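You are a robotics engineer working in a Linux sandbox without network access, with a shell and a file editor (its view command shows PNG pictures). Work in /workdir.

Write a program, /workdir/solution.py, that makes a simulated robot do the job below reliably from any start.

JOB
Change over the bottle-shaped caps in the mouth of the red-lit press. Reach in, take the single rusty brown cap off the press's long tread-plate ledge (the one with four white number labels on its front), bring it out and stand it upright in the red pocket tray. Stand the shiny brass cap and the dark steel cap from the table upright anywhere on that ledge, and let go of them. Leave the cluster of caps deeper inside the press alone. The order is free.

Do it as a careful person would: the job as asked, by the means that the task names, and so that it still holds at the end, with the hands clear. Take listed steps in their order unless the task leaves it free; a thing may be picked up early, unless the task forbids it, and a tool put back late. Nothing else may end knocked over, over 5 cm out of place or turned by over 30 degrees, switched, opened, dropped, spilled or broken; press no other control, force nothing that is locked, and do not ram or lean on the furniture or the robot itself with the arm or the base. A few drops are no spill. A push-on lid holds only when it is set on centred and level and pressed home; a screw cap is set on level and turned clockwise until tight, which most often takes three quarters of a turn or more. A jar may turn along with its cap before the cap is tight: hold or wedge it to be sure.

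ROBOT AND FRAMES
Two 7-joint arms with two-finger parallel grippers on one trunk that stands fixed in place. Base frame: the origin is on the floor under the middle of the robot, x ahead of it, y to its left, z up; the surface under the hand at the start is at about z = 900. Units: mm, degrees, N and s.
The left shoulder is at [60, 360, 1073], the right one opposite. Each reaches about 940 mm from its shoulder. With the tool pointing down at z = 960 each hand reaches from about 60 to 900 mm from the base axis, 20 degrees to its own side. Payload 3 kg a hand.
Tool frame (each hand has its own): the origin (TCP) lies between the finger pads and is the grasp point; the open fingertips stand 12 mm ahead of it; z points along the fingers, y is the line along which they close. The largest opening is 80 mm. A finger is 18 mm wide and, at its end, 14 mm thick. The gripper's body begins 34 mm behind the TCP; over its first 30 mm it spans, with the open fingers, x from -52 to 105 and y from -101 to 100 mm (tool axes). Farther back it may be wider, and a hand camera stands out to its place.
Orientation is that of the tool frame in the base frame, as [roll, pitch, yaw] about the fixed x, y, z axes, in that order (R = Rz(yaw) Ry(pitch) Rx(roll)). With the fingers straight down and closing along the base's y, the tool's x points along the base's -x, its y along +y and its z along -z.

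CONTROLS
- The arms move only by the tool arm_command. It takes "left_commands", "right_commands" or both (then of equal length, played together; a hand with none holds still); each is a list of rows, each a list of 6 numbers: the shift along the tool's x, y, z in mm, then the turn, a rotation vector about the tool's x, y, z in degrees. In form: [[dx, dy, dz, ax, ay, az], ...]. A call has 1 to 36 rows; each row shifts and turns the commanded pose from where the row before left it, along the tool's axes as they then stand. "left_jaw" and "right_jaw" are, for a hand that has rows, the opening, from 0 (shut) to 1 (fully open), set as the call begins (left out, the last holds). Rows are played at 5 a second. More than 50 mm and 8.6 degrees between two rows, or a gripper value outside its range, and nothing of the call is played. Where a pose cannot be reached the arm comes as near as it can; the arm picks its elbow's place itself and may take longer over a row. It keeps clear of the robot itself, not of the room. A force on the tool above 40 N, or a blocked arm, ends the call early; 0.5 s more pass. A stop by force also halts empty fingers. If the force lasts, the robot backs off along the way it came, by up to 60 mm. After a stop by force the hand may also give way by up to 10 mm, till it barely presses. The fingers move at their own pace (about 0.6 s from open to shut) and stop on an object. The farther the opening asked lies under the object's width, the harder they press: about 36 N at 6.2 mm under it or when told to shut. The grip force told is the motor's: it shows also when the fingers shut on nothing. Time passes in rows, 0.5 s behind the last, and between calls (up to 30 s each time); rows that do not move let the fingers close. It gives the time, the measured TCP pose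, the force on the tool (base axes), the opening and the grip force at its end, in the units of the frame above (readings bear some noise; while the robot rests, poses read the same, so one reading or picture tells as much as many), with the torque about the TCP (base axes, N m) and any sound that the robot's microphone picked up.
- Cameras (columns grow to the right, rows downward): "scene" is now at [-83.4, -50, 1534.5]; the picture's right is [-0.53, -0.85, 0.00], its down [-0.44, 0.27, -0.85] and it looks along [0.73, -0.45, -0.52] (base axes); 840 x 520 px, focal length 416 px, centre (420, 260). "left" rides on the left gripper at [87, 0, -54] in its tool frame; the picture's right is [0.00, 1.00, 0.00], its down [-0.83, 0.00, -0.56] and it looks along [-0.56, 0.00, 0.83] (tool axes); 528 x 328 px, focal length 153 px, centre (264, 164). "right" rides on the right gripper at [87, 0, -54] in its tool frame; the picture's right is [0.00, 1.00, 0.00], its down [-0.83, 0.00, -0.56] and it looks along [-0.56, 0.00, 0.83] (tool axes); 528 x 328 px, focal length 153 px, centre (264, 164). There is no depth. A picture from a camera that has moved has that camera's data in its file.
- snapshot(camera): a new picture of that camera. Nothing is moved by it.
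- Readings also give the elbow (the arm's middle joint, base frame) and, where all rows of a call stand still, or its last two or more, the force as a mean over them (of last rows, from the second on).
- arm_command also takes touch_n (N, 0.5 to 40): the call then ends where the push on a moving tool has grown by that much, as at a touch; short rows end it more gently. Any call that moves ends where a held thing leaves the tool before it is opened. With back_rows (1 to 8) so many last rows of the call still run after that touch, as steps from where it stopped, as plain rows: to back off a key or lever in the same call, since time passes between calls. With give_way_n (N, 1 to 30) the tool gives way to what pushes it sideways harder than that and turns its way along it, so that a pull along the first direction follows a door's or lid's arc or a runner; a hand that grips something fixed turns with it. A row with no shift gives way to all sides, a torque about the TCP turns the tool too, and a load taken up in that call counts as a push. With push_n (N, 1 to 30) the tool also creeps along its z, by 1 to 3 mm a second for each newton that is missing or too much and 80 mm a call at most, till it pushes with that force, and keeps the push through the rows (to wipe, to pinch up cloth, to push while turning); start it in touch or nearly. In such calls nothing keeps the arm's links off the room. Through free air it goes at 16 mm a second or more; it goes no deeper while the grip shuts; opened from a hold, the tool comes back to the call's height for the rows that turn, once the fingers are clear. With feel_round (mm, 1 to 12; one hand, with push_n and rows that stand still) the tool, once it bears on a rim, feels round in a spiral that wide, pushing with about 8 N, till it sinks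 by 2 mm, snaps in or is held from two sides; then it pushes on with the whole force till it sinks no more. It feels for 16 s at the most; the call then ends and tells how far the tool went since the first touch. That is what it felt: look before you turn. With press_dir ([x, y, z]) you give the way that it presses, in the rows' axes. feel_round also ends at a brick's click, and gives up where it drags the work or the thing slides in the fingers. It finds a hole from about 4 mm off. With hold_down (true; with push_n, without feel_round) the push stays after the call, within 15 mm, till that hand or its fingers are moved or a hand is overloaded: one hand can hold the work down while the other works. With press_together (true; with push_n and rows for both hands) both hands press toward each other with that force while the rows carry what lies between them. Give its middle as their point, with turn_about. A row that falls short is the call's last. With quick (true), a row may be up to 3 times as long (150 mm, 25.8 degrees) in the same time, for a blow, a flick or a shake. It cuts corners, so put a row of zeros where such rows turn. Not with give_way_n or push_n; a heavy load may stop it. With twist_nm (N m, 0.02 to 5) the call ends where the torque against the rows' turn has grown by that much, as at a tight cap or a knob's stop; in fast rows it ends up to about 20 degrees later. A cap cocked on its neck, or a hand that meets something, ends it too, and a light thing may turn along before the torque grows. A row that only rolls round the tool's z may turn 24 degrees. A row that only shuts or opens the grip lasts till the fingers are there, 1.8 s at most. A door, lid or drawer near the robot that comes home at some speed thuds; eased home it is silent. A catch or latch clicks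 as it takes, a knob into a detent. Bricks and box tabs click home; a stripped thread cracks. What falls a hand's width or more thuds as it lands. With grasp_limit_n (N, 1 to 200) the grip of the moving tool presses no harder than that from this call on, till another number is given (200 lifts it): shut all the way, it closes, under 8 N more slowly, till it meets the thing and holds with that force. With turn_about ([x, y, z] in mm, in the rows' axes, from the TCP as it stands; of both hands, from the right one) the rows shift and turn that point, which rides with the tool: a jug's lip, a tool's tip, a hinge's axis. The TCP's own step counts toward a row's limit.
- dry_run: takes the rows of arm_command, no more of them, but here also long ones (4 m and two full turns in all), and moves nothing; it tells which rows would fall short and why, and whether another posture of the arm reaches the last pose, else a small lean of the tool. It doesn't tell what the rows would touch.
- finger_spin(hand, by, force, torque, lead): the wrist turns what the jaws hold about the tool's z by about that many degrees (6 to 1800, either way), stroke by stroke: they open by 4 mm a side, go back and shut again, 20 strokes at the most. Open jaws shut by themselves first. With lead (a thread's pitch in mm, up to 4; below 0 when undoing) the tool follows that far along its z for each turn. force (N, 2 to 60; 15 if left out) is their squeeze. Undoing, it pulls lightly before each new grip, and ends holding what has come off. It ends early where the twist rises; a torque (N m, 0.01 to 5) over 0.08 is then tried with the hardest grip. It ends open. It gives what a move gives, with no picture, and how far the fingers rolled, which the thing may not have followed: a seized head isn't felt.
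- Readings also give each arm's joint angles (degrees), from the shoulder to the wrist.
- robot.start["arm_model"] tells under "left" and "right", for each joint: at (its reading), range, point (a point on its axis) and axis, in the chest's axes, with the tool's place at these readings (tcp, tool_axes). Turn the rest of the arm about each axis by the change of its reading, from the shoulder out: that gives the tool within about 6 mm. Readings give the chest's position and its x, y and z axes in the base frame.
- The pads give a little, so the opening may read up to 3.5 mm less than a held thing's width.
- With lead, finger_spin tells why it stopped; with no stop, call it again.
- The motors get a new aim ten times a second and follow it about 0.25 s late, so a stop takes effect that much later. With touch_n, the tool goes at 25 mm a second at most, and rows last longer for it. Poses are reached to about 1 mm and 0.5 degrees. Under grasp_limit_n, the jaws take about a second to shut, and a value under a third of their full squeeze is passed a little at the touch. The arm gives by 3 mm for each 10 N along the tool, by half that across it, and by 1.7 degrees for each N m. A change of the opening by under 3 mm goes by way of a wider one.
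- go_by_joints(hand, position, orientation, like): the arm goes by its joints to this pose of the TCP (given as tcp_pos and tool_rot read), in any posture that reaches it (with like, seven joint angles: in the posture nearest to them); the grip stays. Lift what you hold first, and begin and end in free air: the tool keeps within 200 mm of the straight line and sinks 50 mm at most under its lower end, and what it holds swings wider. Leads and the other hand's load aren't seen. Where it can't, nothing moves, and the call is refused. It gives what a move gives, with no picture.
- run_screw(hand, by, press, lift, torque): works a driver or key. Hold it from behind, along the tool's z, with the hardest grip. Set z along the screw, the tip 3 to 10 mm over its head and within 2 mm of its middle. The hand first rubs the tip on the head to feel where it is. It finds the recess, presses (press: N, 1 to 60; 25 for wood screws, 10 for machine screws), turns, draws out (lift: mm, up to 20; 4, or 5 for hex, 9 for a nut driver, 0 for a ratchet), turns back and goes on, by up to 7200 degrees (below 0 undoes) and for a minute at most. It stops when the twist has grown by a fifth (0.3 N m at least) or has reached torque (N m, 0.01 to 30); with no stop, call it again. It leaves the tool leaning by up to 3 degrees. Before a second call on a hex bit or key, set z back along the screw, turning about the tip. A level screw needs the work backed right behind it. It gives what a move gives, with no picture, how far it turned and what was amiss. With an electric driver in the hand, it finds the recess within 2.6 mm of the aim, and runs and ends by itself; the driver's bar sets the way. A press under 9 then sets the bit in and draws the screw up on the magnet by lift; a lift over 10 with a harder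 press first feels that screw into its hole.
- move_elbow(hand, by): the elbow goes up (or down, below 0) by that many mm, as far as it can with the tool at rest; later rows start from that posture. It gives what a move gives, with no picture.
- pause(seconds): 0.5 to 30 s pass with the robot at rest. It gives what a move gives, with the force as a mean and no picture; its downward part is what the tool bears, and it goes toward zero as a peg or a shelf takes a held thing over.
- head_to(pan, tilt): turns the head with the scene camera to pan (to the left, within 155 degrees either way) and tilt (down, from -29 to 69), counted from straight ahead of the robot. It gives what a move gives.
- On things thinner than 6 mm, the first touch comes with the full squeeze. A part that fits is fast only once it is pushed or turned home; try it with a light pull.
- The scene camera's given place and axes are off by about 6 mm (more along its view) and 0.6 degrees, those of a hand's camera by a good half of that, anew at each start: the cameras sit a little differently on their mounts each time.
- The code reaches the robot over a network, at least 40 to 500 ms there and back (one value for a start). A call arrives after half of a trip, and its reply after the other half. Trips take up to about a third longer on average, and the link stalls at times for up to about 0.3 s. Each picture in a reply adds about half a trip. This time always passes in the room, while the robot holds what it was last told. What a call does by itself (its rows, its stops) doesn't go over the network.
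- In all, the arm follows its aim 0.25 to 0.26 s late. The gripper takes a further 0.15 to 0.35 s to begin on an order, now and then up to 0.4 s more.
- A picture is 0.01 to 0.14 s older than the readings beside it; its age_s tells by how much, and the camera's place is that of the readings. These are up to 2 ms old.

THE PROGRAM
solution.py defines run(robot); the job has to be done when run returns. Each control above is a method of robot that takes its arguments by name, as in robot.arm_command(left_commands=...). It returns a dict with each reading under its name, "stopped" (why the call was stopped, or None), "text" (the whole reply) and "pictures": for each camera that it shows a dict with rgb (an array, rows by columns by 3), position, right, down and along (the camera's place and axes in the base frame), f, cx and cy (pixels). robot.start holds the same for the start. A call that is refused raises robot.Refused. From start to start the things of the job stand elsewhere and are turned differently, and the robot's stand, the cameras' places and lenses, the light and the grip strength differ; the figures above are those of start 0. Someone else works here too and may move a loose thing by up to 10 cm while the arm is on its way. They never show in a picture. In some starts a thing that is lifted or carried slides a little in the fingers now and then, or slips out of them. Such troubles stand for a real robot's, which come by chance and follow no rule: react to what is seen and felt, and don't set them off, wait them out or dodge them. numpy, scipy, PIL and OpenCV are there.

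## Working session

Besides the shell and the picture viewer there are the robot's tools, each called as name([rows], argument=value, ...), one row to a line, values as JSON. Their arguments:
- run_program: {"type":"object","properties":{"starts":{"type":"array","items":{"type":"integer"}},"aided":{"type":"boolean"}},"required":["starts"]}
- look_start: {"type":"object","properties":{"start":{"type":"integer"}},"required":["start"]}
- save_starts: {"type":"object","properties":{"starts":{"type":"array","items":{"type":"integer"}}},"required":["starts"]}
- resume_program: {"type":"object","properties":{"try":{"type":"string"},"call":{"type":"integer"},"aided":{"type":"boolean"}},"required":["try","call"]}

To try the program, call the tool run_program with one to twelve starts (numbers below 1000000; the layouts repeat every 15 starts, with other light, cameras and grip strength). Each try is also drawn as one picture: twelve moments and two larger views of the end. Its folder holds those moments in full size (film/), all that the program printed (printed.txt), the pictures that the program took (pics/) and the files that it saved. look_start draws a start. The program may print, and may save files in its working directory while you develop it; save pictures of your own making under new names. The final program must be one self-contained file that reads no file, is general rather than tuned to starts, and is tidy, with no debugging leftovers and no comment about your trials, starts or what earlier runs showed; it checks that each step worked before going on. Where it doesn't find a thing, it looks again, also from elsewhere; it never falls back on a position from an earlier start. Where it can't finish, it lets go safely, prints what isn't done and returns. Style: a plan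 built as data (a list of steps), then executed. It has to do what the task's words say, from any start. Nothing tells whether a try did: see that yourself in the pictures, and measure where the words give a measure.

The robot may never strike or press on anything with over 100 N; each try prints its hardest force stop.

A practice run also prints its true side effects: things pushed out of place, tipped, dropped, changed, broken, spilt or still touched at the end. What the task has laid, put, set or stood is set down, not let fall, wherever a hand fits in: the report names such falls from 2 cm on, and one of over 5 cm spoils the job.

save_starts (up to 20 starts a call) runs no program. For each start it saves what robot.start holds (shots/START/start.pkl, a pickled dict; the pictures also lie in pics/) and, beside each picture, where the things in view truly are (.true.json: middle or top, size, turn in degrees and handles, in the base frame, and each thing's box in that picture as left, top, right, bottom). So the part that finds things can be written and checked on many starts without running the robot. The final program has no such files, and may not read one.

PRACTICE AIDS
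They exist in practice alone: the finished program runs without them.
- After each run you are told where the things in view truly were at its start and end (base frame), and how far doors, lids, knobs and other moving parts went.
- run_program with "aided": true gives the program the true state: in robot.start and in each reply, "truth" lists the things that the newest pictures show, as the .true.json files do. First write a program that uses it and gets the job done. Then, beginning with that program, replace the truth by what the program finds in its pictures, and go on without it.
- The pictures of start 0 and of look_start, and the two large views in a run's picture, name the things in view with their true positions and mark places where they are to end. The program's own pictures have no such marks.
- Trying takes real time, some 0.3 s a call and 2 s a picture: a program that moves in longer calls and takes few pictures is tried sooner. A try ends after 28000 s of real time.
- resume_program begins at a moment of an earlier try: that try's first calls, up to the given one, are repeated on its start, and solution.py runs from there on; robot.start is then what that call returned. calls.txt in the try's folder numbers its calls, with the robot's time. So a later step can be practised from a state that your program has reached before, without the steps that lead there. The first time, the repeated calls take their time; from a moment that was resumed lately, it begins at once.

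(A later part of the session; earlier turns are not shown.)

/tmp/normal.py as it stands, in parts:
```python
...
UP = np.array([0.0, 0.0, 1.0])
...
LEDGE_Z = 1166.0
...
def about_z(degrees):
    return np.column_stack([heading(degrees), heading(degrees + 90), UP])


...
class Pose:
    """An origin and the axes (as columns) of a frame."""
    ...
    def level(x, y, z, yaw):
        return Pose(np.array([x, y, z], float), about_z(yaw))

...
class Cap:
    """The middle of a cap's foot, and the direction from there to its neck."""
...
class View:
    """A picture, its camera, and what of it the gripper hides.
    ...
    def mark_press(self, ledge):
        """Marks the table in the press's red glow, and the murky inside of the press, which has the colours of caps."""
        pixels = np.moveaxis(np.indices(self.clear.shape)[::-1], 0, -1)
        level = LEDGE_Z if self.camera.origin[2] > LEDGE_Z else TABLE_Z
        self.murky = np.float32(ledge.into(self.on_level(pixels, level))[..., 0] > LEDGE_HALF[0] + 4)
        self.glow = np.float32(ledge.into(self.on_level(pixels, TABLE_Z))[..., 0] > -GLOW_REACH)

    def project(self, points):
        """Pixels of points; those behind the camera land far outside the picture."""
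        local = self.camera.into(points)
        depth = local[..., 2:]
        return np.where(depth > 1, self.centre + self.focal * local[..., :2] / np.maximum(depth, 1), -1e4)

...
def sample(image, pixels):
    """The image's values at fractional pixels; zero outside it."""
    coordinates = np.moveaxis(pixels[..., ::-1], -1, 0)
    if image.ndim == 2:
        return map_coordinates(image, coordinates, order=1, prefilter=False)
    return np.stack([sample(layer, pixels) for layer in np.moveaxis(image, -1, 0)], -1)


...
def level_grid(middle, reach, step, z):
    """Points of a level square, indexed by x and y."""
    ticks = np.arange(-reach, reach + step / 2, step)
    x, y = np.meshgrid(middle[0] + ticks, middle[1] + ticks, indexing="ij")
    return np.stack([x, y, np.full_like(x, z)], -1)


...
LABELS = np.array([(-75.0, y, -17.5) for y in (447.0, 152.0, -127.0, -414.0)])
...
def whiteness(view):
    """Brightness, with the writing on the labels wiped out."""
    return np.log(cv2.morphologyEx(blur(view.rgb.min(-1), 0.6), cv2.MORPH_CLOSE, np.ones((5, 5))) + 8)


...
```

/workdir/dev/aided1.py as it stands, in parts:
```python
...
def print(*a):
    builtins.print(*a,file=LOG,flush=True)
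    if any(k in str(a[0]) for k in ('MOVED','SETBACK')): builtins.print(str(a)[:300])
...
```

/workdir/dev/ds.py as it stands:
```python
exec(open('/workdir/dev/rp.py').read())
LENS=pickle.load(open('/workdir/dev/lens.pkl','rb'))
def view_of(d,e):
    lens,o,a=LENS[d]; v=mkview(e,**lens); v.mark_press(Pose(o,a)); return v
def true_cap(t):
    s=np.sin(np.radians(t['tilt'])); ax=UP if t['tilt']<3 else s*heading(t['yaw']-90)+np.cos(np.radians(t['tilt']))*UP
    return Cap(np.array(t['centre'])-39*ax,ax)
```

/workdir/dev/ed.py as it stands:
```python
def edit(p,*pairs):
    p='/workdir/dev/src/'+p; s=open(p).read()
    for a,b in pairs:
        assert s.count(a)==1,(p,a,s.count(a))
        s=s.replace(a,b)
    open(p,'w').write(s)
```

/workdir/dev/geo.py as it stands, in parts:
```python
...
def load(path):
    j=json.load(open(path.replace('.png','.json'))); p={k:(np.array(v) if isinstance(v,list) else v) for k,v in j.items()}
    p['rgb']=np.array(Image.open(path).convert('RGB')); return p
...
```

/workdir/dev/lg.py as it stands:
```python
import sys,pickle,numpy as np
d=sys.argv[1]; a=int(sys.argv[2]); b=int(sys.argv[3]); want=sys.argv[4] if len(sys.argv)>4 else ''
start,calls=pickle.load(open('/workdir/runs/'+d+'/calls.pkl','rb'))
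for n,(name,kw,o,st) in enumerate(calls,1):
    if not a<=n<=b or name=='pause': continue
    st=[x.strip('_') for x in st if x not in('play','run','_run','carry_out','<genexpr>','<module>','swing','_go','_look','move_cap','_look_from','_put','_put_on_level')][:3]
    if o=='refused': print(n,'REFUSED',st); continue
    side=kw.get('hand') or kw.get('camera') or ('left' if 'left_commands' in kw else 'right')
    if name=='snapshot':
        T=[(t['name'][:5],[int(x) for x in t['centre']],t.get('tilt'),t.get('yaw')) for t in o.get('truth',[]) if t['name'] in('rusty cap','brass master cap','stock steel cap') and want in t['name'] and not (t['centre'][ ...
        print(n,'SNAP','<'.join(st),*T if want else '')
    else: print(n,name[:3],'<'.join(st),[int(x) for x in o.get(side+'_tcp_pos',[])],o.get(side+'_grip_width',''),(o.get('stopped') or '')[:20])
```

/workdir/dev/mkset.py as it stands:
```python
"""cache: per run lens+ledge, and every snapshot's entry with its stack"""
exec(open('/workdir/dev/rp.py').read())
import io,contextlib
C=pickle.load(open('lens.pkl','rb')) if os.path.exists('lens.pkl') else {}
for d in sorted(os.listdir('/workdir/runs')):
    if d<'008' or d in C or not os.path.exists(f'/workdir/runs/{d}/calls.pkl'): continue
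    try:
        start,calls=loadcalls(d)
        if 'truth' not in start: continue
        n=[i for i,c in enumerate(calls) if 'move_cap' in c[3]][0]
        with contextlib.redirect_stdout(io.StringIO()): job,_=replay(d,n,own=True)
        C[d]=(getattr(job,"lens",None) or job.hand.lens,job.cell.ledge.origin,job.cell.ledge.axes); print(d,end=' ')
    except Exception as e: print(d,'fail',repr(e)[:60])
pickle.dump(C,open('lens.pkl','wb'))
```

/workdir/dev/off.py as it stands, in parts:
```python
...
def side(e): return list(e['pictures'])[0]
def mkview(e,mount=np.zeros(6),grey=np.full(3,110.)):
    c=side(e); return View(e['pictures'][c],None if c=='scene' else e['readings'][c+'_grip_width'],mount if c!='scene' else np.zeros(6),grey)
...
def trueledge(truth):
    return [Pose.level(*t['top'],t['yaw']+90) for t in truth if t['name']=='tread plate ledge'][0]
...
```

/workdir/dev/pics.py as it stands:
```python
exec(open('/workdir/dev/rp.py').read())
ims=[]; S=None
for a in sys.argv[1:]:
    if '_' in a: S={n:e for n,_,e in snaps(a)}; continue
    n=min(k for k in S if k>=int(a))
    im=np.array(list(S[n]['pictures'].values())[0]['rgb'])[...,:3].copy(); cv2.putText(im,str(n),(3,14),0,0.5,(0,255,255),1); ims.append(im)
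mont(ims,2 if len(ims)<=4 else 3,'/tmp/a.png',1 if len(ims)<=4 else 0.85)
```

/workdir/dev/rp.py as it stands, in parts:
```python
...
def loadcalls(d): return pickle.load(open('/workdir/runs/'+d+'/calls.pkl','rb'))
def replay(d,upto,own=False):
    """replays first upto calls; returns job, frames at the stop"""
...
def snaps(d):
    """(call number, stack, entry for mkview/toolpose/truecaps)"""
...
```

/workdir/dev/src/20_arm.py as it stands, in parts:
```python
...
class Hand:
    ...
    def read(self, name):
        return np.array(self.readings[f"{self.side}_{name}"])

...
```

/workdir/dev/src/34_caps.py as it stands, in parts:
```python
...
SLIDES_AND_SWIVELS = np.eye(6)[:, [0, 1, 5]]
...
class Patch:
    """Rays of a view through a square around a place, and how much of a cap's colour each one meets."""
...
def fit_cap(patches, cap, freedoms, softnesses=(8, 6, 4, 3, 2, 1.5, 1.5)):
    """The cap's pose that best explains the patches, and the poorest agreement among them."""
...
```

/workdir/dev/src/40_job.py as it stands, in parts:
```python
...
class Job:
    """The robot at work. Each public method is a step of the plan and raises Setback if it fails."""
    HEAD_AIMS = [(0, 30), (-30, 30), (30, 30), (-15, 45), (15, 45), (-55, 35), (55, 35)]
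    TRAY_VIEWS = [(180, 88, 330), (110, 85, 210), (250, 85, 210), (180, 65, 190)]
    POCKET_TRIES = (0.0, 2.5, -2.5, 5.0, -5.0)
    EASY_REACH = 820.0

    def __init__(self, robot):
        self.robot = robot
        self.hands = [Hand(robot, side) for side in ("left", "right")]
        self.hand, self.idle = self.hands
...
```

View /tmp/a.png

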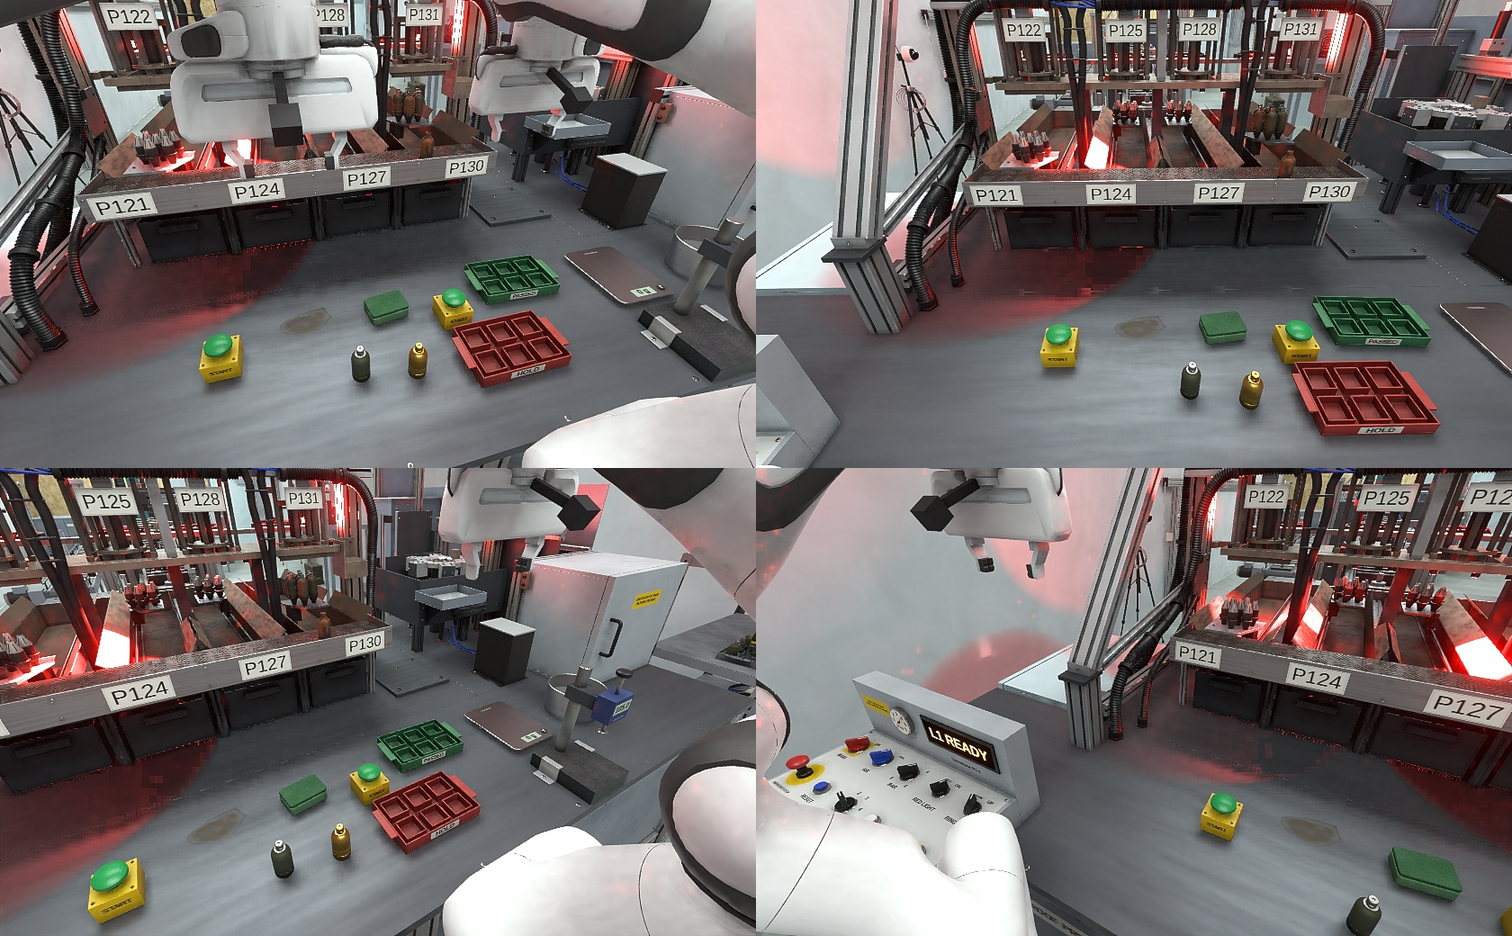

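save_starts(starts=[300,301,302,303,304,305,306,307,308,309,310,311,312,313,314,315,316,317,318,319])

```text
shots/300: start.pkl, pics/000_scene.true.json, pics/000_right.true.json, pics/000_left.true.json
shots/301: start.pkl, pics/000_scene.true.json, pics/000_right.true.json, pics/000_left.true.json
shots/302: start.pkl, pics/000_scene.true.json, pics/000_right.true.json, pics/000_left.true.json
shots/303: start.pkl, pics/000_scene.true.json, pics/000_right.true.json, pics/000_left.true.json
shots/304: start.pkl, pics/000_scene.true.json, pics/000_right.true.json, pics/000_left.true.json
shots/305: start.pkl, pics/000_scene.true.json, pics/000_right.true.json, pics/000_left.true.json
shots/306: start.pkl, pics/000_scene.true.json, pics/000_right.true.json, pics/000_left.true.json
shots/307: start.pkl, pics/000_scene.true.json, pics/000_right.true.json, pics/000_left.true.json
shots/308: start.pkl, pics/000_scene.true.json, pics/000_right.true.json, pics/000_left.true.json
shots/309: start.pkl, pics/000_scene.true.json, pics/000_right.true.json, pics/000_left.true.json
shots/310: start.pkl, pics/000_scene.true.json, pics/000_right.true.json, pics/000_left.true.json
shots/311: start.pkl, pics/000_scene.true.json, pics/000_right.true.json, pics/000_left.true.json
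shots/312: start.pkl, pics/000_scene.true.json, pics/000_right.true.json, pics/000_left.true.json
shots/313: start.pkl, pics/000_scene.true.json, pics/000_right.true.json, pics/000_left.true.json
shots/314: start.pkl, pics/000_scene.true.json, pics/000_right.true.json, pics/000_left.true.json
shots/315: start.pkl, pics/000_scene.true.json, pics/000_right.true.json, pics/000_left.true.json
shots/316: start.pkl, pics/000_scene.true.json, pics/000_right.true.json, pics/000_left.true.json
shots/317: start.pkl, pics/000_scene.true.json, pics/000_right.true.json, pics/000_left.true.json
shots/318: start.pkl, pics/000_scene.true.json, pics/000_right.true.json, pics/000_left.true.json
shots/319: start.pkl, pics/000_scene.true.json, pics/000_right.true.json, pics/000_left.true.json
```

save_starts(starts=[320,321,322,323,324,325,326,327,328,329,330,331,332,333,334,335,336,337,338,339])

```text
shots/320: start.pkl, pics/000_scene.true.json, pics/000_right.true.json, pics/000_left.true.json
shots/321: start.pkl, pics/000_scene.true.json, pics/000_right.true.json, pics/000_left.true.json
shots/322: start.pkl, pics/000_scene.true.json, pics/000_right.true.json, pics/000_left.true.json
shots/323: start.pkl, pics/000_scene.true.json, pics/000_right.true.json, pics/000_left.true.json
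shots/324: start.pkl, pics/000_scene.true.json, pics/000_right.true.json, pics/000_left.true.json
shots/325: start.pkl, pics/000_scene.true.json, pics/000_right.true.json, pics/000_left.true.json
shots/326: start.pkl, pics/000_scene.true.json, pics/000_right.true.json, pics/000_left.true.json
shots/327: start.pkl, pics/000_scene.true.json, pics/000_right.true.json, pics/000_left.true.json
shots/328: start.pkl, pics/000_scene.true.json, pics/000_right.true.json, pics/000_left.true.json
shots/329: start.pkl, pics/000_scene.true.json, pics/000_right.true.json, pics/000_left.true.json
shots/330: start.pkl, pics/000_scene.true.json, pics/000_right.true.json, pics/000_left.true.json
shots/331: start.pkl, pics/000_scene.true.json, pics/000_right.true.json, pics/000_left.true.json
shots/332: start.pkl, pics/000_scene.true.json, pics/000_right.true.json, pics/000_left.true.json
shots/333: start.pkl, pics/000_scene.true.json, pics/000_right.true.json, pics/000_left.true.json
shots/334: start.pkl, pics/000_scene.true.json, pics/000_right.true.json, pics/000_left.true.json
shots/335: start.pkl, pics/000_scene.true.json, pics/000_right.true.json, pics/000_left.true.json
shots/336: start.pkl, pics/000_scene.true.json, pics/000_right.true.json, pics/000_left.true.json
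shots/337: start.pkl, pics/000_scene.true.json, pics/000_right.true.json, pics/000_left.true.json
shots/338: start.pkl, pics/000_scene.true.json, pics/000_right.true.json, pics/000_left.true.json
shots/339: start.pkl, pics/000_scene.true.json, pics/000_right.true.json, pics/000_left.true.json
```

save_starts(starts=[340,341,342,343,344,345,346,347,348,349,350,351,352,353,354,355,356,357,358,359])

```text
shots/340: start.pkl, pics/000_scene.true.json, pics/000_right.true.json, pics/000_left.true.json
shots/341: start.pkl, pics/000_scene.true.json, pics/000_right.true.json, pics/000_left.true.json
shots/342: start.pkl, pics/000_scene.true.json, pics/000_right.true.json, pics/000_left.true.json
shots/343: start.pkl, pics/000_scene.true.json, pics/000_right.true.json, pics/000_left.true.json
shots/344: start.pkl, pics/000_scene.true.json, pics/000_right.true.json, pics/000_left.true.json
shots/345: start.pkl, pics/000_scene.true.json, pics/000_right.true.json, pics/000_left.true.json
shots/346: start.pkl, pics/000_scene.true.json, pics/000_right.true.json, pics/000_left.true.json
shots/347: start.pkl, pics/000_scene.true.json, pics/000_right.true.json, pics/000_left.true.json
shots/348: start.pkl, pics/000_scene.true.json, pics/000_right.true.json, pics/000_left.true.json
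shots/349: start.pkl, pics/000_scene.true.json, pics/000_right.true.json, pics/000_left.true.json
shots/350: start.pkl, pics/000_scene.true.json, pics/000_right.true.json, pics/000_left.true.json
shots/351: start.pkl, pics/000_scene.true.json, pics/000_right.true.json, pics/000_left.true.json
shots/352: start.pkl, pics/000_scene.true.json, pics/000_right.true.json, pics/000_left.true.json
shots/353: start.pkl, pics/000_scene.true.json, pics/000_right.true.json, pics/000_left.true.json
shots/354: start.pkl, pics/000_scene.true.json, pics/000_right.true.json, pics/000_left.true.json
shots/355: start.pkl, pics/000_scene.true.json, pics/000_right.true.json, pics/000_left.true.json
shots/356: start.pkl, pics/000_scene.true.json, pics/000_right.true.json, pics/000_left.true.json
shots/357: start.pkl, pics/000_scene.true.json, pics/000_right.true.json, pics/000_left.true.json
shots/358: start.pkl, pics/000_scene.true.json, pics/000_right.true.json, pics/000_left.true.json
shots/359: start.pkl, pics/000_scene.true.json, pics/000_right.true.json, pics/000_left.true.json
```

```bash
cd /workdir/dev; cat > t29.py <<'P'
exec(open('/workdir/dev/ds.py').read())
import json
S=[]
for s in sorted(os.listdir('/workdir/shots'),key=int):
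    st=pickle.load(open(f'/workdir/shots/{s}/start.pkl','rb')); T=json.load(open(f'/workdir/shots/{s}/pics/000_scene.true.json'))
    T=T if isinstance(T,list) else T.get('things',T)
    S.append(('shot'+s,st['pictures']['scene'],trueledge(T),T))
for d in sorted(os.listdir('/workdir/runs')):
    if d<'010' or not os.path.exists(f'/workdir/runs/{d}/calls.pkl'): continue
    start,calls=loadcalls(d); L=trueledge(start['truth'])
    S.append((d,start['pictures']['scene'],L,start['truth']))
    for n,st,e in snaps(d):
        if side(e)=='scene': S.append((f'{d}_{n}',e['pictures']['scene'],L,start['truth']))
pickle.dump([(n,p,(L.origin,L.axes),T) for n,p,L,T in S],open('/tmp/scenes.pkl','wb')); print(len(S))
P
python t29.py; cat > t30.py <<'P'
exec(open('/workdir/dev/ds.py').read())
S=pickle.load(open('/tmp/scenes.pkl','rb'))
def contrasts(view,L):
    white = whiteness(view) * view.clear
    inside = [(0, y, z) for y in (-50, 0, 50) for z in (-15, 15)]
    beside = [(0, y, z) for y in (-77, 77) for z in (-15, 15)]
    probes = LABELS[:, None] + np.array(inside + beside)
    o=level_grid(L.origin,40,10,LEDGE_Z).reshape(-1,3)
    values=sample(white,view.project(o[:,None,None]+probes))
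    c=np.clip(values[..., :6].min(-1) - values[..., 6:].mean(-1), 0, 0.7) * (values.min(-1) > 1)
    k=np.argmax(c.sum(1)); return c[k],values[k,:,:6].mean(1)
out=[]
for n,p,L,T in S:
    v=View(p); L=Pose(*L); c,b=contrasts(v,L); out.append((np.sort(c)[1],n,c.round(2),np.exp(b).round()))
for r in sorted(out,key=lambda r:r[0])[:25]: print(r[1:])
print(np.percentile([r[0] for r in out],[0,10,50,90]))
P
python t30.py
```

```text
160
('011_start36_6', array([0., 0., 0., 0.], dtype=float32), array([  1.,   1.,   1., 123.], dtype=float32))
('013_start36_6', array([0., 0., 0., 0.], dtype=float32), array([  1.,   1.,   1., 123.], dtype=float32))
('014_start125_14', array([0.  , 0.  , 0.59, 0.61], dtype=float32), array([  1.,   1., 203., 198.], dtype=float32))
('014_start125_16', array([0.6, 0. , 0. , 0. ], dtype=float32), array([171.,   1.,   1.,   1.], dtype=float32))
('014_start125_31', array([0.  , 0.  , 0.57, 0.61], dtype=float32), array([  1.,   1., 201., 199.], dtype=float32))
('014_start125_33', array([0.61, 0.  , 0.  , 0.  ], dtype=float32), array([171.,   1.,   1.,   1.], dtype=float32))
('014_start125_25', array([0.61, 0.58, 0.17, 0.  ], dtype=float32), array([177., 180., 176.,   1.], dtype=float32))
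('shot330', array([0.2 , 0.38, 0.38, 0.  ], dtype=float32), array([200., 194., 198., 162.], dtype=float32))
('013_start112', array([0.39, 0.38, 0.56, 0.64], dtype=float32), array([190., 187., 198., 198.], dtype=float32))
('014_start125_8', array([0.62, 0.51, 0.4 , 0.  ], dtype=float32), array([176., 175., 171.,   1.], dtype=float32))
('013_start111', array([0.43, 0.31, 0.59, 0.59], dtype=float32), array([179., 177., 187., 192.], dtype=float32))
('013_start113', array([0.48, 0.45, 0.46, 0.41], dtype=float32), array([209., 209., 215., 215.], dtype=float32))
('014_start125_27', array([0.46, 0.57, 0.59, 0.15], dtype=float32), array([199., 202., 203., 185.], dtype=float32))
('shot3', array([0.44, 0.59, 0.6 , 0.48], dtype=float32), array([181., 186., 192., 184.], dtype=float32))
('013_start116', array([0.57, 0.44, 0.5 , 0.5 ], dtype=float32), array([143., 183., 182., 180.], dtype=float32))
('shot12', array([0.  , 0.52, 0.5 , 0.57], dtype=float32), array([ 27., 177., 178., 182.], dtype=float32))
('shot15', array([0.  , 0.51, 0.54, 0.59], dtype=float32), array([  2., 159., 177., 179.], dtype=float32))
('014_start125_10', array([0.51, 0.57, 0.59, 0.14], dtype=float32), array([198., 203., 203., 185.], dtype=float32))
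('014_start125_6', array([0.  , 0.56, 0.59, 0.52], dtype=float32), array([  2., 206., 208., 202.], dtype=float32))
('014_start127', array([0.52, 0.51, 0.58, 0.61], dtype=float32), array([187., 190., 201., 200.], dtype=float32))
('014_start125_23', array([0.  , 0.56, 0.59, 0.52], dtype=float32), array([  2., 206., 208., 202.], dtype=float32))
('014_start126', array([0.52, 0.65, 0.58, 0.34], dtype=float32), array([158., 165., 164., 156.], dtype=float32))
('shot338', array([0.  , 0.53, 0.53, 0.6 ], dtype=float32), array([ 30., 176., 177., 178.], dtype=float32))
('shot314', array([0.  , 0.53, 0.57, 0.6 ], dtype=float32), array([  1., 181., 187., 187.], dtype=float32))
('shot315', array([0.53, 0.45, 0.53, 0.59], dtype=float32), array([193., 191., 202., 201.], dtype=float32))
[0.   0.51 0.57 0.6 ]
```

```bash
cd /workdir/dev; cat > t31.py <<'P'
exec(open('/workdir/dev/ds.py').read())
S=pickle.load(open('/tmp/scenes.pkl','rb'))
def match2(view, x_range, y_range, least_labels, rises, kth):
    white = whiteness(view) * view.clear
    inside = [(0, y, z) for y in (-50, 0, 50) for z in (-15, 15)]
    beside = [(0, y, z) for y in (-77, 77) for z in (-15, 15)]
    probes = LABELS[:, None] + np.array(inside + beside)
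    x, y = np.meshgrid(np.arange(*x_range, 10.0), np.arange(*y_range, 10.0))
    origins = np.column_stack([x.ravel(), y.ravel(), np.full(x.size, LEDGE_Z)])
    best = (0, None)
    for yaw,rise in product(np.arange(-15, 16, 3.0),rises):
        values = sample(white, view.project(origins[:, None, None] + probes @ about_z(yaw).T+rise*UP))
        contrast = np.clip(np.sort(values[..., :6],-1)[...,kth] - values[..., 6:].mean(-1), 0, 0.7) * (values.min(-1) > 1)
        score = contrast.sum(1) * ((contrast > 0.3).sum(1) >= least_labels)
        if score.max() > best[0]:
            best = (score.max(), Pose.level(*origins[np.argmax(score)], yaw),contrast[np.argmax(score)].min())
    return best
R=[]
for n,p,L,T in S:
    if '_start' in n and n.count('_')<2 and '125' not in n: continue
    v=View(p); L=Pose(*L); row=[n]
    for rises,kth in (((0,),0),((-12,0,12),0)):
        b=match2(v,(750,1050),(L.origin[1]-400,L.origin[1]+400),4,rises,kth)
        row.append(None if b[1] is None else (*(b[1].origin-L.origin)[:2].round(),round(b[1].yaw),round(float(b[2]),2)))
    R.append(row)
for k in (1,2):
    X=np.array([r[k] for r in R if r[k]]); print(len(X),'of',len(R),'max err',np.abs(X[:,:3]).max(0),'contrast pct',np.percentile(X[:,3],[0,10,50]))
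for r in R:
    if not r[1] or not r[2] or max(abs(r[2][0]),abs(r[2][1]))>30: print(r[0],[None if x is None else [float(y) for y in x] for x in r[1:]])
P
time python t31.py
```

```text
64 of 116 max err [35. 30.  3.] contrast pct [0.4  0.47 0.55]
72 of 116 max err [35. 30.  3.] contrast pct [0.41 0.52 0.57]
shot0 [None, None]
shot1 [None, None]
shot2 [None, None]
shot5 [None, None]
shot11 [None, None]
shot12 [None, None]
shot14 [None, None]
shot15 [None, None]
shot18 [None, None]
shot300 [None, None]
shot302 [None, None]
shot304 [None, None]
shot306 [[35.0, 30.0, 3.0, 0.53], [35.0, 30.0, 3.0, 0.53]]
shot309 [None, None]
shot311 [None, None]
shot314 [None, None]
shot319 [None, None]
shot320 [None, None]
shot324 [None, None]
shot325 [None, [15.0, -10.0, 0.0, 0.48]]
shot326 [None, None]
shot327 [None, None]
shot330 [None, [15.0, 0.0, 0.0, 0.49]]
shot332 [None, None]
shot334 [None, None]
shot336 [None, [-5.0, -10.0, 0.0, 0.58]]
shot338 [None, None]
shot339 [None, None]
shot342 [None, None]
shot344 [None, None]
shot347 [None, None]
shot349 [None, None]
shot350 [None, None]
shot352 [None, None]
011_start36_4 [None, None]
011_start36_6 [None, None]
011_start36_8 [[5.0, 0.0, 0.0, 0.48], [35.0, 20.0, 3.0, 0.55]]
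013_start36_4 [None, None]
013_start36_6 [None, None]
013_start36_8 [[5.0, 0.0, 0.0, 0.49], [35.0, 20.0, 3.0, 0.54]]
014_start125 [None, [5.0, 10.0, 0.0, 0.58]]
014_start125_4 [None, [5.0, 0.0, 0.0, 0.58]]
014_start125_6 [None, None]
014_start125_8 [None, None]
014_start125_10 [None, [15.0, 10.0, 0.0, 0.57]]
014_start125_12 [None, None]
014_start125_14 [None, None]
014_start125_16 [None, None]
014_start125_21 [None, [5.0, 0.0, 0.0, 0.59]]
014_start125_23 [None, None]
014_start125_25 [None, None]
014_start125_27 [None, [15.0, 10.0, 0.0, 0.57]]
014_start125_29 [None, None]
014_start125_31 [None, None]
014_start125_33 [None, None]
real	0m47.488s
user	0m46.641s
sys	0m0.331s
```

```bash
cd /workdir/dev; python - <<'P'
exec(open('/workdir/dev/ed.py').read())
edit('32_ledge.py',
("""    best = (0, None)
    for yaw in np.arange(-15, 16, 3.0):
        values = sample(white, view.project(origins[:, None, None] + probes @ about_z(yaw).T))
""","""    height_errors = (0,) if view.mount.any() else (-14, -7, 0, 7, 14)
    best = (0, None)
    for yaw, rise in product(np.arange(-15, 16, 3.0), height_errors):
        values = sample(white, view.project(origins[:, None, None] + probes @ about_z(yaw).T + rise * UP))
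"""))
edit('40_job.py',
("HEAD_AIMS = [(0, 30), (-30, 30), (30, 30), (-15, 45), (15, 45), (-55, 35), (55, 35)]",
 "HEAD_AIMS = [(0, 30), (30, 30), (-15, 30), (15, 40), (-30, 35), (40, 25), (-10, 45), (-55, 35), (55, 35)]"))
P
python mkset.py; python lg.py 014_start122 64 135 steel | cut -c1-150; python pics.py 014_start122 72 76 79 93 108 128
```

```text
014_start120 014_start121 014_start122 014_start123 014_start124 014_start125 fail IndexError('list index out of range')
014_start126 014_start127 014_start128 014_start129 014_start130 014_start131 64 arm set_jaw<recover [719, -240, 1299] 79.4 
65 go_ search<locate [731, -330, 1321] 79.4 
67 SNAP search<locate ('stock', [445, -193, 918], 90, -101.0)
68 go_ inspect<search<locate [378, -148, 1060] 79.4 
70 SNAP inspect<search<locate ('stock', [445, -193, 918], 90, -101.0)
71 go_ inspect<search<locate [407, -64, 976] 79.4 
73 SNAP inspect<search<locate ('stock', [445, -193, 918], 90, -101.0)
74 go_ pick [414, -163, 1027] 79.4 
76 SNAP pick ('stock', [445, -193, 918], 90, -101.0)
77 arm set_jaw<close_on_lying<pick [414, -163, 1027] 53.6 
78 arm glide<close_on_lying<pick [423, -180, 967] 53.6 
79 arm creep<close_on_lying<pick [429, -187, 939] 53.7 stopped in row 12 (r
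80 arm set_jaw<pick [429, -187, 939] 53.7 
81 arm glide<pick [414, -163, 1027] 53.6 
82 arm glide<recover [414, -163, 1028] 53.6 
83 arm set_jaw<recover [414, -163, 1028] 79.7 
84 go_ inspect<locate [387, -147, 1039] 79.7 
86 SNAP inspect<locate ('stock', [447, -194, 918], 90, -103.0)
87 go_ inspect<locate [409, -64, 977] 79.7 
89 SNAP inspect<locate ('stock', [447, -194, 918], 90, -103.0)
90 go_ pick [412, -166, 1028] 79.7 
92 SNAP pick ('stock', [447, -194, 918], 90, -103.0)
93 arm set_jaw<close_on_lying<pick [412, -166, 1028] 53.5 
94 arm glide<close_on_lying<pick [424, -181, 967] 53.5 
95 arm creep<close_on_lying<pick [430, -190, 933] 53.5 stopped in row 15 (r
96 arm set_jaw<pick [430, -190, 933] 53.5 
97 arm glide<pick [412, -166, 1027] 53.5 
98 arm glide<recover [413, -164, 1028] 53.5 
99 arm set_jaw<recover [413, -165, 1028] 79.6 
100 go_ inspect<locate [390, -146, 1039] 79.6 
102 SNAP inspect<locate ('stock', [447, -197, 918], 90, -105.0)
103 go_ inspect<locate [409, -66, 976] 79.6 
105 SNAP inspect<locate ('stock', [447, -197, 918], 90, -105.0)
106 go_ pick [413, -167, 1028] 79.6 
108 SNAP pick ('stock', [447, -197, 918], 90, -105.0)
109 arm set_jaw<close_on_lying<pick [413, -167, 1028] 53.6 
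110 arm glide<close_on_lying<pick [425, -184, 966] 53.6 
111 arm creep<close_on_lying<pick [432, -191, 930] 53.7 stopped in row 15 (r
112 arm set_jaw<grip<close_on_lying [433, -186, 936] 34.3 
113 arm glide<pick [431, -192, 955] 0.0 stopped in row 4 (ri
114 arm glide<recover [413, -167, 1027] 0.0 
115 arm set_jaw<recover [413, -167, 1027] 79.8 
116 go_ search<locate [429, -153, 1079] 79.8 
117 go_ search<locate [423, -103, 1145] 79.8 
119 SNAP search<locate ('stock', [435, -190, 918], 90, -127.0)
120 go_ inspect<search<locate [399, -128, 1039] 79.8 
122 SNAP inspect<search<locate ('stock', [435, -190, 918], 90, -127.0)
123 go_ inspect<search<locate [411, -61, 976] 79.8 
125 SNAP inspect<search<locate ('stock', [435, -190, 918], 90, -127.0)
126 go_ pick [415, -150, 1028] 79.8 
128 SNAP pick ('stock', [435, -190, 918], 90, -127.0)
129 arm set_jaw<close_on_lying<pick [415, -150, 1028] 53.8 
130 arm glide<close_on_lying<pick [421, -169, 967] 53.8 
131 arm creep<close_on_lying<pick [426, -180, 930] 53.8 stopped in row 15 (r
132 arm set_jaw<grip<close_on_lying [425, -179, 934] 34.8 
133 arm glide<pick [425, -180, 955] 0.0 stopped in row 4 (ri
134 arm glide<recover [415, -150, 1029] 0.0 
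135 arm set_jaw<recover [415, -150, 1029] 80.0 
```

View /tmp/a.png

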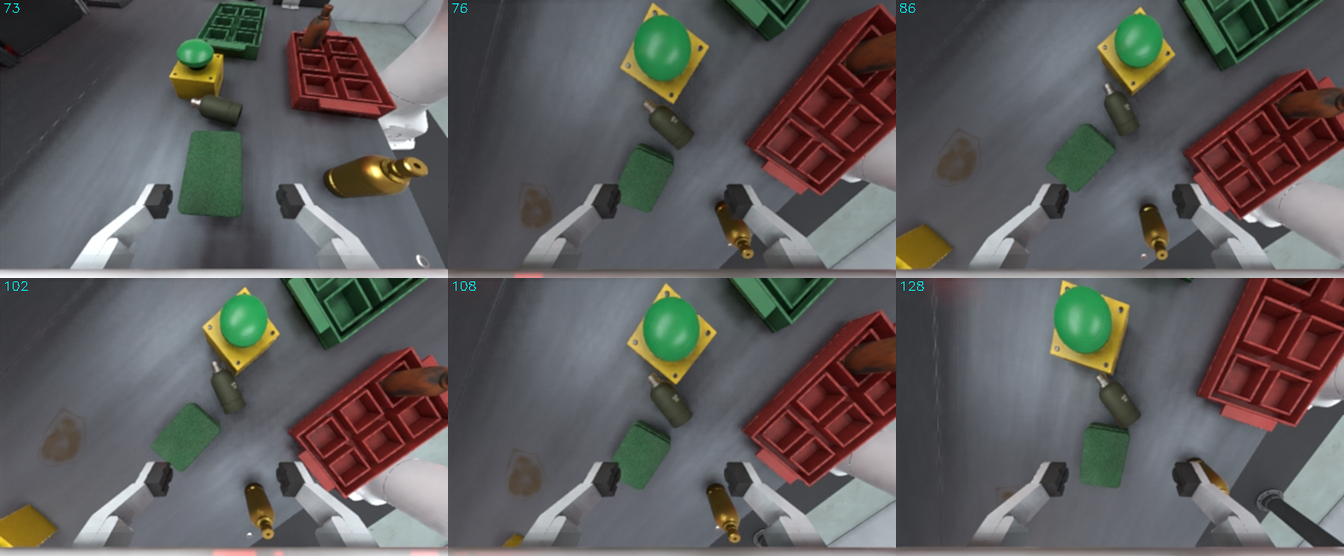

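```bash
cd /workdir/dev; cat feas.py; python lg.py 014_start126 72 116 rusty | cut -c1-130; python pics.py 014_start126 72 75 92 100 107 110
```

```text
exec(open('/workdir/dev/rp.py').read())
job,fr=replay('010_start14',52,own=True); old=job
start,calls=loadcalls('010_start14')
job=Job(Fake(start,calls,0)); job.hand,job.idle=job.hands[1],job.hands[0]
for h in job.hands: h.readings=old.hand.readings
job.cell=Cell(Pose(old.cell.tray.origin,old.cell.tray.axes),Pose(old.cell.ledge.origin,old.cell.ledge.axes))
job.cell.clutter.taken,job.cell.clutter.nearest,job.cell.clutter.grid=old.cell.clutter.taken,old.cell.clutter.nearest,old.cell.clutter.grid
job.cell.caps={k:Cap(c.foot,c.axis) for k,c in old.cell.caps.items()}; job.kind='steel'
def plan(offers,opening=OPEN):
    pl=job._planner(hand_balls(opening),job.kind); tr=job._planner(hand_balls(OPEN,job.held),job.kind if job.held else None,job.cell.spaces())
    for route,q in islice(pl.choices(offers,job.hand.joints),24):
        if tr.way(job.hand.joints,q,15): return route
def lying(dx,dy,az,level=TABLE_Z): return Cap(job.cell.ledge.out_of([dx,dy,level-LEDGE_Z+18.2])-39*heading(az),heading(az))
def verdict(cap):
    job.cell.caps['steel']=cap; r=plan(grasp_routes(cap,'steel'),NARROW)
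    if r: 
        h=cap.into(r[1]); return 's' if abs(h.axis[1])>0.1 else str(regrips_needed(h,'steel'))
    return 'n' if plan(nudge_routes(cap,job.cell.obstacles('steel')+brinks(job.cell.ledge),job.hand.home),SHUT) else '-'
if __name__=='__main__':
    t=time.time()
    cap=lying(-325,-41,32); print('by the sponge',verdict(cap),time.time()-t)
    r=plan(nudge_routes(cap,job.cell.obstacles('steel')+brinks(job.cell.ledge),job.hand.home),SHUT); print(r and (r[1].origin,r[2].origin,r[1].axes[:,2]))
    for dx,dy,level in eval(sys.argv[1]):
        print(dx,dy,level,' '.join(verdict(lying(dx,dy,az,level)) for az in range(0,360,30)),'view',plan(job._close_views(lying(dx,dy,0,level),85)) is not None,flush=True)
    print(time.time()-t)
72 SNAP pick ('rusty', [646, 356, 918], 90, 148.0)
73 arm set_jaw<close_on_lying<pick [656, 352, 1028] 54.2 
74 arm glide<close_on_lying<pick [646, 346, 964] 54.2 
75 arm creep<close_on_lying<pick [641, 346, 930] 54.2 stopped in row 14 (l
76 arm set_jaw<pick [641, 346, 930] 54.2 
77 arm glide<pick [656, 351, 1029] 54.2 
78 arm glide<recover [655, 351, 1029] 54.2 
79 arm set_jaw<recover [655, 352, 1028] 79.9 
80 go_ inspect<locate [643, 369, 1109] 79.9 
81 go_ inspect<locate [621, 377, 1071] 79.9 
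82 go_ inspect<locate [573, 353, 1039] 79.9 
84 SNAP inspect<locate ('rusty', [646, 355, 918], 90, 145.0)
85 go_ inspect<locate [563, 270, 1044] 79.9 
86 go_ inspect<locate [581, 242, 976] 79.9 
88 SNAP inspect<locate ('rusty', [646, 355, 918], 90, 145.0)
89 go_ pick [608, 334, 1063] 79.9 
90 go_ pick [669, 361, 1023] 79.9 
92 SNAP pick ('rusty', [646, 355, 918], 90, 145.0)
93 arm set_jaw<close_on_lying<pick [669, 362, 1024] 54.2 
94 arm glide<close_on_lying<pick [650, 351, 963] 54.2 
95 arm creep<close_on_lying<pick [639, 344, 920] 54.2 
96 arm set_jaw<grip<close_on_lying [639, 344, 920] 36.5 
97 arm glide<pick [638, 344, 962] 36.5 
98 arm glide<pick [670, 361, 1053] 36.5 
100 SNAP check_hold<pick ('rusty', [685, 370, 1051], 90, 120.0)
101 go_ hover<put_on_table [643, 676, 1054] 36.5 
103 SNAP check_hold<hover<put_on_table ('rusty', [660, 670, 1051], 91, 71.0)
104 arm glide<hover<put_on_table [610, 688, 961] 36.5 
105 arm creep<touch_down<put_on_table [611, 686, 920] 36.5 stopped in row 23 (l
106 arm set_jaw<release<put_on_table [611, 687, 920] 80.1 
107 arm glide<release<put_on_table [644, 674, 1024] 80.1 
109 SNAP release<put_on_table ('rusty', [628, 681, 918], 90, 69.0)
110 arm glide<recover [643, 677, 1053] 80.1 
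111 arm set_jaw<recover [644, 677, 1053] 80.1 
112 go_ inspect<locate [618, 688, 1046] 80.1 
113 go_ inspect<locate [571, 635, 1039] 80.1 
115 SNAP inspect<locate ('rusty', [628, 681, 918], 90, 69.0)
116 go_ inspect<locate [503, 685, 1013] 80.1 
```

View /tmp/a.png

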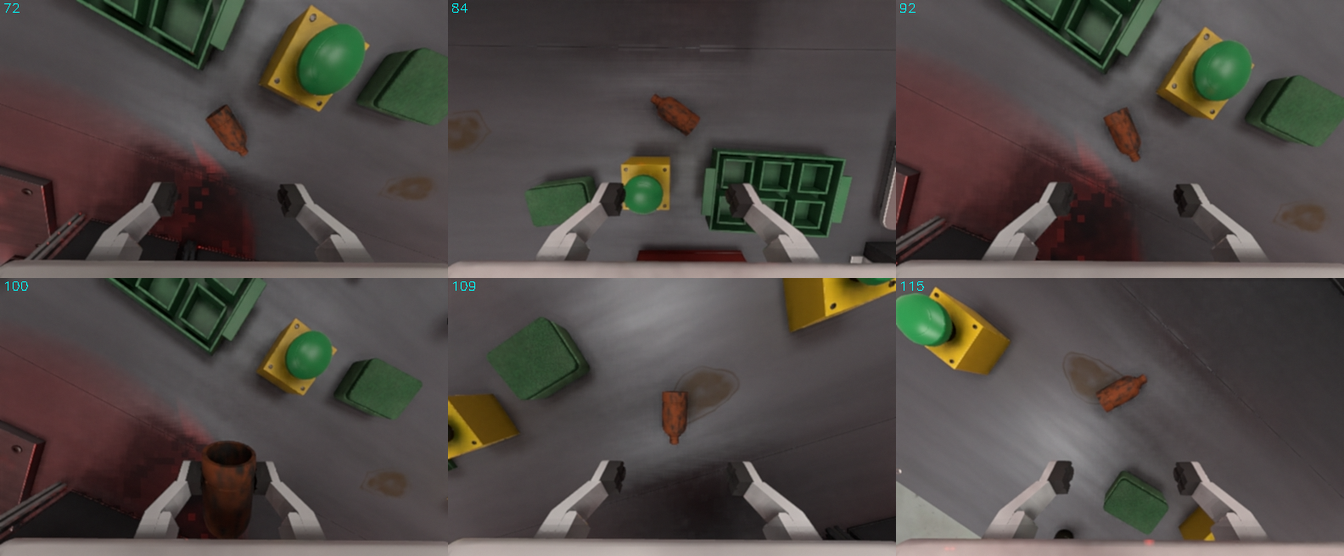

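```bash
cd /workdir/dev; cat > why.py <<'P'
"""why.py RUN: the calls just before each recover that was not caused by a loss"""
import sys,pickle,subprocess
for d in sys.argv[1:]:
    start,calls=pickle.load(open('/workdir/runs/'+d+'/calls.pkl','rb'))
    msgs=[l.split(': ',1)[1].strip() for l in open('/workdir/runs/'+d+'/printed.txt') if ': ' in l and not l.startswith('Not done')]
    ends=[n for n,c in enumerate(calls,1) if c[3][:2]==['play','set_jaw'] and 'recover' in c[3] or ('set_jaw' in c[3] and 'recover' in c[3])]
    print(d,msgs); print('  recover ends at',ends)
P
python why.py 014_start126 014_start120 014_start130
```

```text
014_start126 ['the fingers are empty', 'the fingers are empty', 'the fingers met something beside the cap', 'the cap is not where it was', 'the fingers are empty', 'the cap is not where it was', 'the fingers are empty', 'the fingers are empty', 'the cap did not come to rest where it should', 'the fingers are empty', 'the fingers are empty', 'the fingers are empty', 'the fingers are empty']
  recover ends at [34, 57, 79, 111, 131, 166, 186, 268, 299, 377, 404, 433]
014_start120 ['the fingers are empty', 'the cap is not where it was']
  recover ends at [89, 123]
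014_start130 ['the fingers are empty', 'the cap is not where it was', 'the fingers are empty', 'the fingers are empty', 'the fingers are empty', 'the fingers are empty', 'the fingers are empty', 'the fingers are empty']
  recover ends at [92, 128, 152, 182, 202, 223, 268, 314]
```

```bash
cd /workdir/dev; python lg.py 014_start126 147 170 rusty | cut -c1-130; python lg.py 014_start126 281 299 brass | cut -c1-130; python lg.py 014_start120 103 127 brass | cut -c1-130;  python lg.py 014_start130 106 130 brass | cut -c1-130; python pics.py 014_start126 164 289 292 296 014_start120 121 014_start130 126
```

```text
147 SNAP pick ('rusty', [618, 688, 918], 90, 70.0)
148 arm set_jaw<close_on_lying<pick [603, 694, 1034] 53.9 
149 arm glide<close_on_lying<pick [601, 694, 969] 53.9 
150 arm creep<close_on_lying<pick [605, 692, 923] 53.9 
151 arm set_jaw<grip<close_on_lying [604, 692, 923] 36.5 
152 arm glide<pick [605, 693, 964] 36.5 
153 arm glide<pick [602, 693, 1064] 36.5 
155 SNAP check_hold<pick ('rusty', [615, 689, 1059], 90, 70.0)
156 go_ hover<put_on_table [450, 728, 1063] 36.5 
158 SNAP check_hold<hover<put_on_table ('rusty', [465, 728, 1058], 90, 91.0)
159 arm glide<hover<put_on_table [451, 726, 964] 36.5 
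160 arm creep<touch_down<put_on_table [450, 727, 923] 36.5 stopped in row 23 (l
161 arm set_jaw<release<put_on_table [450, 727, 923] 79.7 
162 arm glide<release<put_on_table [450, 727, 1031] 79.7 
164 SNAP release<put_on_table ('rusty', [465, 728, 918], 90, 90.0)
165 arm glide<recover [450, 727, 1063] 79.7 
166 arm set_jaw<recover [450, 727, 1063] 79.7 
167 go_ inspect<locate [424, 738, 1050] 79.7 
168 go_ inspect<locate [394, 751, 1040] 79.7 
170 SNAP inspect<locate ('rusty', [465, 728, 918], 90, 90.0)
281 SNAP pick ('brass', [425, 669, 918], 90, -37.0)
282 arm set_jaw<close_on_lying<pick [473, 735, 1001] 53.6 
283 arm glide<close_on_lying<pick [447, 700, 956] 53.6 
284 arm creep<close_on_lying<pick [430, 675, 924] 53.6 
285 arm set_jaw<grip<close_on_lying [430, 675, 924] 36.8 
286 arm glide<pick [430, 674, 965] 36.8 
287 arm glide<pick [473, 737, 1032] 36.8 
289 SNAP check_hold<pick ('brass', [468, 731, 1025], 90, -37.0)
290 go_ hover<put_on_ledge [598, 661, 1288] 36.8 
291 go_ hover<put_on_ledge [813, 473, 1329] 36.5 
293 SNAP check_hold<hover<put_on_ledge ('brass', [820, 477, 1321], 0, -29.0)
294 arm glide<hover<put_on_ledge [875, 498, 1256] 36.5 
295 arm creep<touch_down<put_on_ledge [876, 498, 1247] 14.3 stopped in row 7 (le
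296 arm glide<put_on_ledge [874, 498, 1256] 14.3 
297 go_ hover<put_on_table [698, 621, 1337] 13.8 
298 go_ hover<put_on_table [576, 706, 1188] 0.0 stopped (left hand):
299 arm set_jaw<recover [576, 706, 1189] 79.8 
103 arm set_jaw<close_on_lying<pick [590, -34, 998] 53.5 
104 arm glide<close_on_lying<pick [555, -7, 956] 53.5 
105 arm creep<close_on_lying<pick [530, 14, 924] 53.7 
106 arm set_jaw<grip<close_on_lying [530, 15, 925] 36.6 
107 arm glide<pick [530, 14, 965] 36.6 
108 arm glide<pick [590, -35, 1028] 36.6 
110 SNAP check_hold<pick ('brass', [580, -27, 1021], 90, 53.0)
111 go_ hover<put_on_table [471, -15, 1066] 36.6 
112 go_ hover<put_on_table [388, -55, 1103] 36.6 
113 go_ hover<put_on_table [355, -102, 1029] 36.6 
115 SNAP check_hold<hover<put_on_table ('brass', [366, -111, 1021], 90, -131.0)
116 arm glide<hover<put_on_table [414, -151, 966] 36.6 
117 arm creep<touch_down<put_on_table [416, -151, 925] 36.6 stopped in row 23 (r
118 arm set_jaw<release<put_on_table [416, -151, 925] 79.9 
119 arm glide<release<put_on_table [356, -101, 997] 79.9 
121 SNAP release<put_on_table ('brass', [427, -160, 918], 90, -130.0)
122 arm glide<recover [357, -101, 1029] 79.9 
123 arm set_jaw<recover [357, -101, 1029] 79.9 
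124 go_ inspect<locate [371, -112, 1039] 79.9 
126 SNAP inspect<locate ('brass', [427, -160, 918], 90, -130.0)
127 go_ inspect<locate [327, -76, 977] 79.9 
106 SNAP pick ('brass', [573, -339, 918], 90, -61.0)
107 arm set_jaw<close_on_lying<pick [539, -389, 1020] 54.0 
108 arm glide<close_on_lying<pick [553, -363, 963] 54.0 
109 arm creep<close_on_lying<pick [560, -343, 923] 54.2 
110 arm set_jaw<grip<close_on_lying [560, -343, 923] 35.5 
111 arm glide<pick [561, -344, 967] 35.5 
112 arm glide<pick [539, -390, 1049] 35.3 
114 SNAP check_hold<pick ('brass', [546, -377, 1043], 90, -26.0)
115 go_ hover<put_on_table [564, -313, 1076] 35.3 
116 go_ hover<put_on_table [576, -225, 1110] 35.3 
117 go_ hover<put_on_table [574, -116, 1071] 35.3 
118 go_ hover<put_on_table [527, 11, 1050] 35.3 
120 SNAP check_hold<hover<put_on_table ('brass', [539, 21, 1044], 90, -50.0)
121 arm glide<hover<put_on_table [565, 41, 965] 35.3 
122 arm creep<touch_down<put_on_table [565, 42, 925] 35.3 stopped in row 23 (r
123 arm set_jaw<release<put_on_table [565, 42, 925] 80.0 
124 arm glide<release<put_on_table [527, 11, 1020] 80.0 
126 SNAP release<put_on_table ('brass', [581, 48, 918], 90, -50.0)
127 arm glide<recover [528, 11, 1051] 80.0 
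128 arm set_jaw<recover [528, 11, 1051] 80.0 
129 go_ inspect<locate [524, 2, 1039] 80.0 
```

View /tmp/a.png

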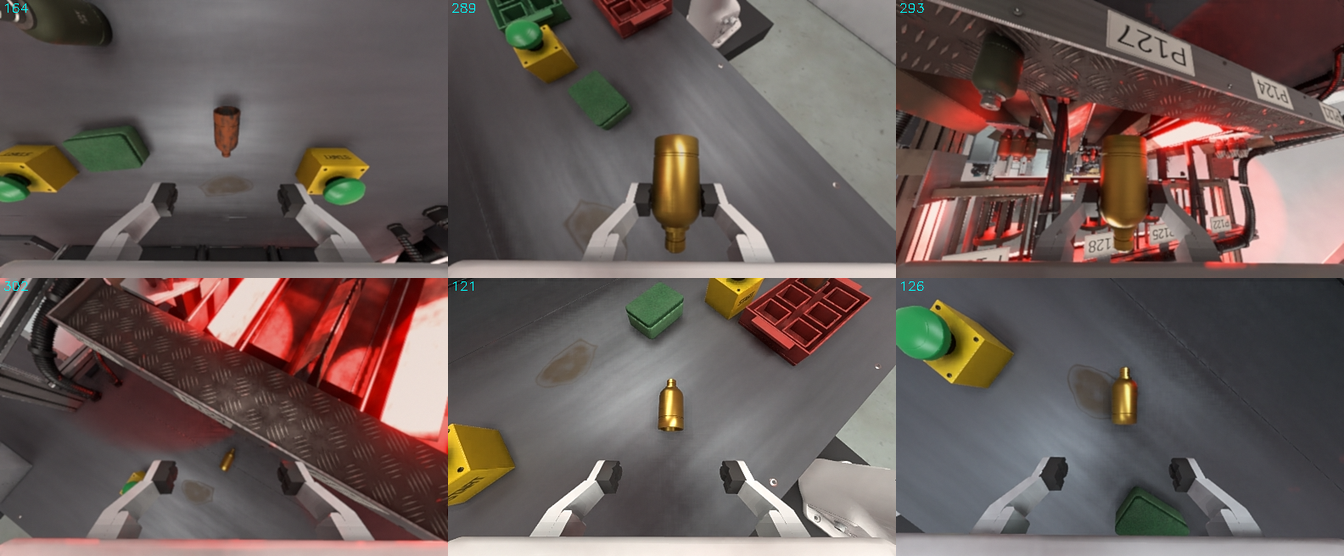

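```bash
cd /workdir/dev; python - <<'P'
exec(open('/workdir/dev/rp.py').read())
for d,n in (('014_start126',163),('014_start120',120),('014_start130',125)):
    import io,contextlib
    with contextlib.redirect_stdout(io.StringIO()): job,fr=replay(d,n,own=True)
    cap=job.cell.caps[job.kind]; cap=Cap(cap.foot,cap.axis)
    e=[e for m,st,e in snaps(d) if m==n+1][0]
    v=mkview(e,**job.hand.lens); v.mark_press(Pose(job.cell.ledge.origin,job.cell.ledge.axes))
    seen,ag=fit_cap([Patch(v,job.kind,cap.middle)],cap,SLIDES_AND_SWIVELS)
    print(d,cap.middle,cap.axis,'seen',seen.middle,seen.axis,ag)
P
```

```text
014_start126 [461.75 726.95 918.2 ] [ 1. -0. -0.] seen [462.53 728.23 918.2 ] [1.   0.04 0.  ] 0.5720941190713495
014_start120 [ 427.94 -151.15  918.2 ] [ 0.97 -0.25 -0.  ] seen [ 425.9  -159.06  918.2 ] [ 0.77 -0.64  0.  ] 0.947671765254946
014_start130 [577.56  42.34 918.2 ] [ 1.    0.09 -0.  ] seen [579.66  48.08 918.2 ] [0.77 0.64 0.  ] 0.9388820876093158
```

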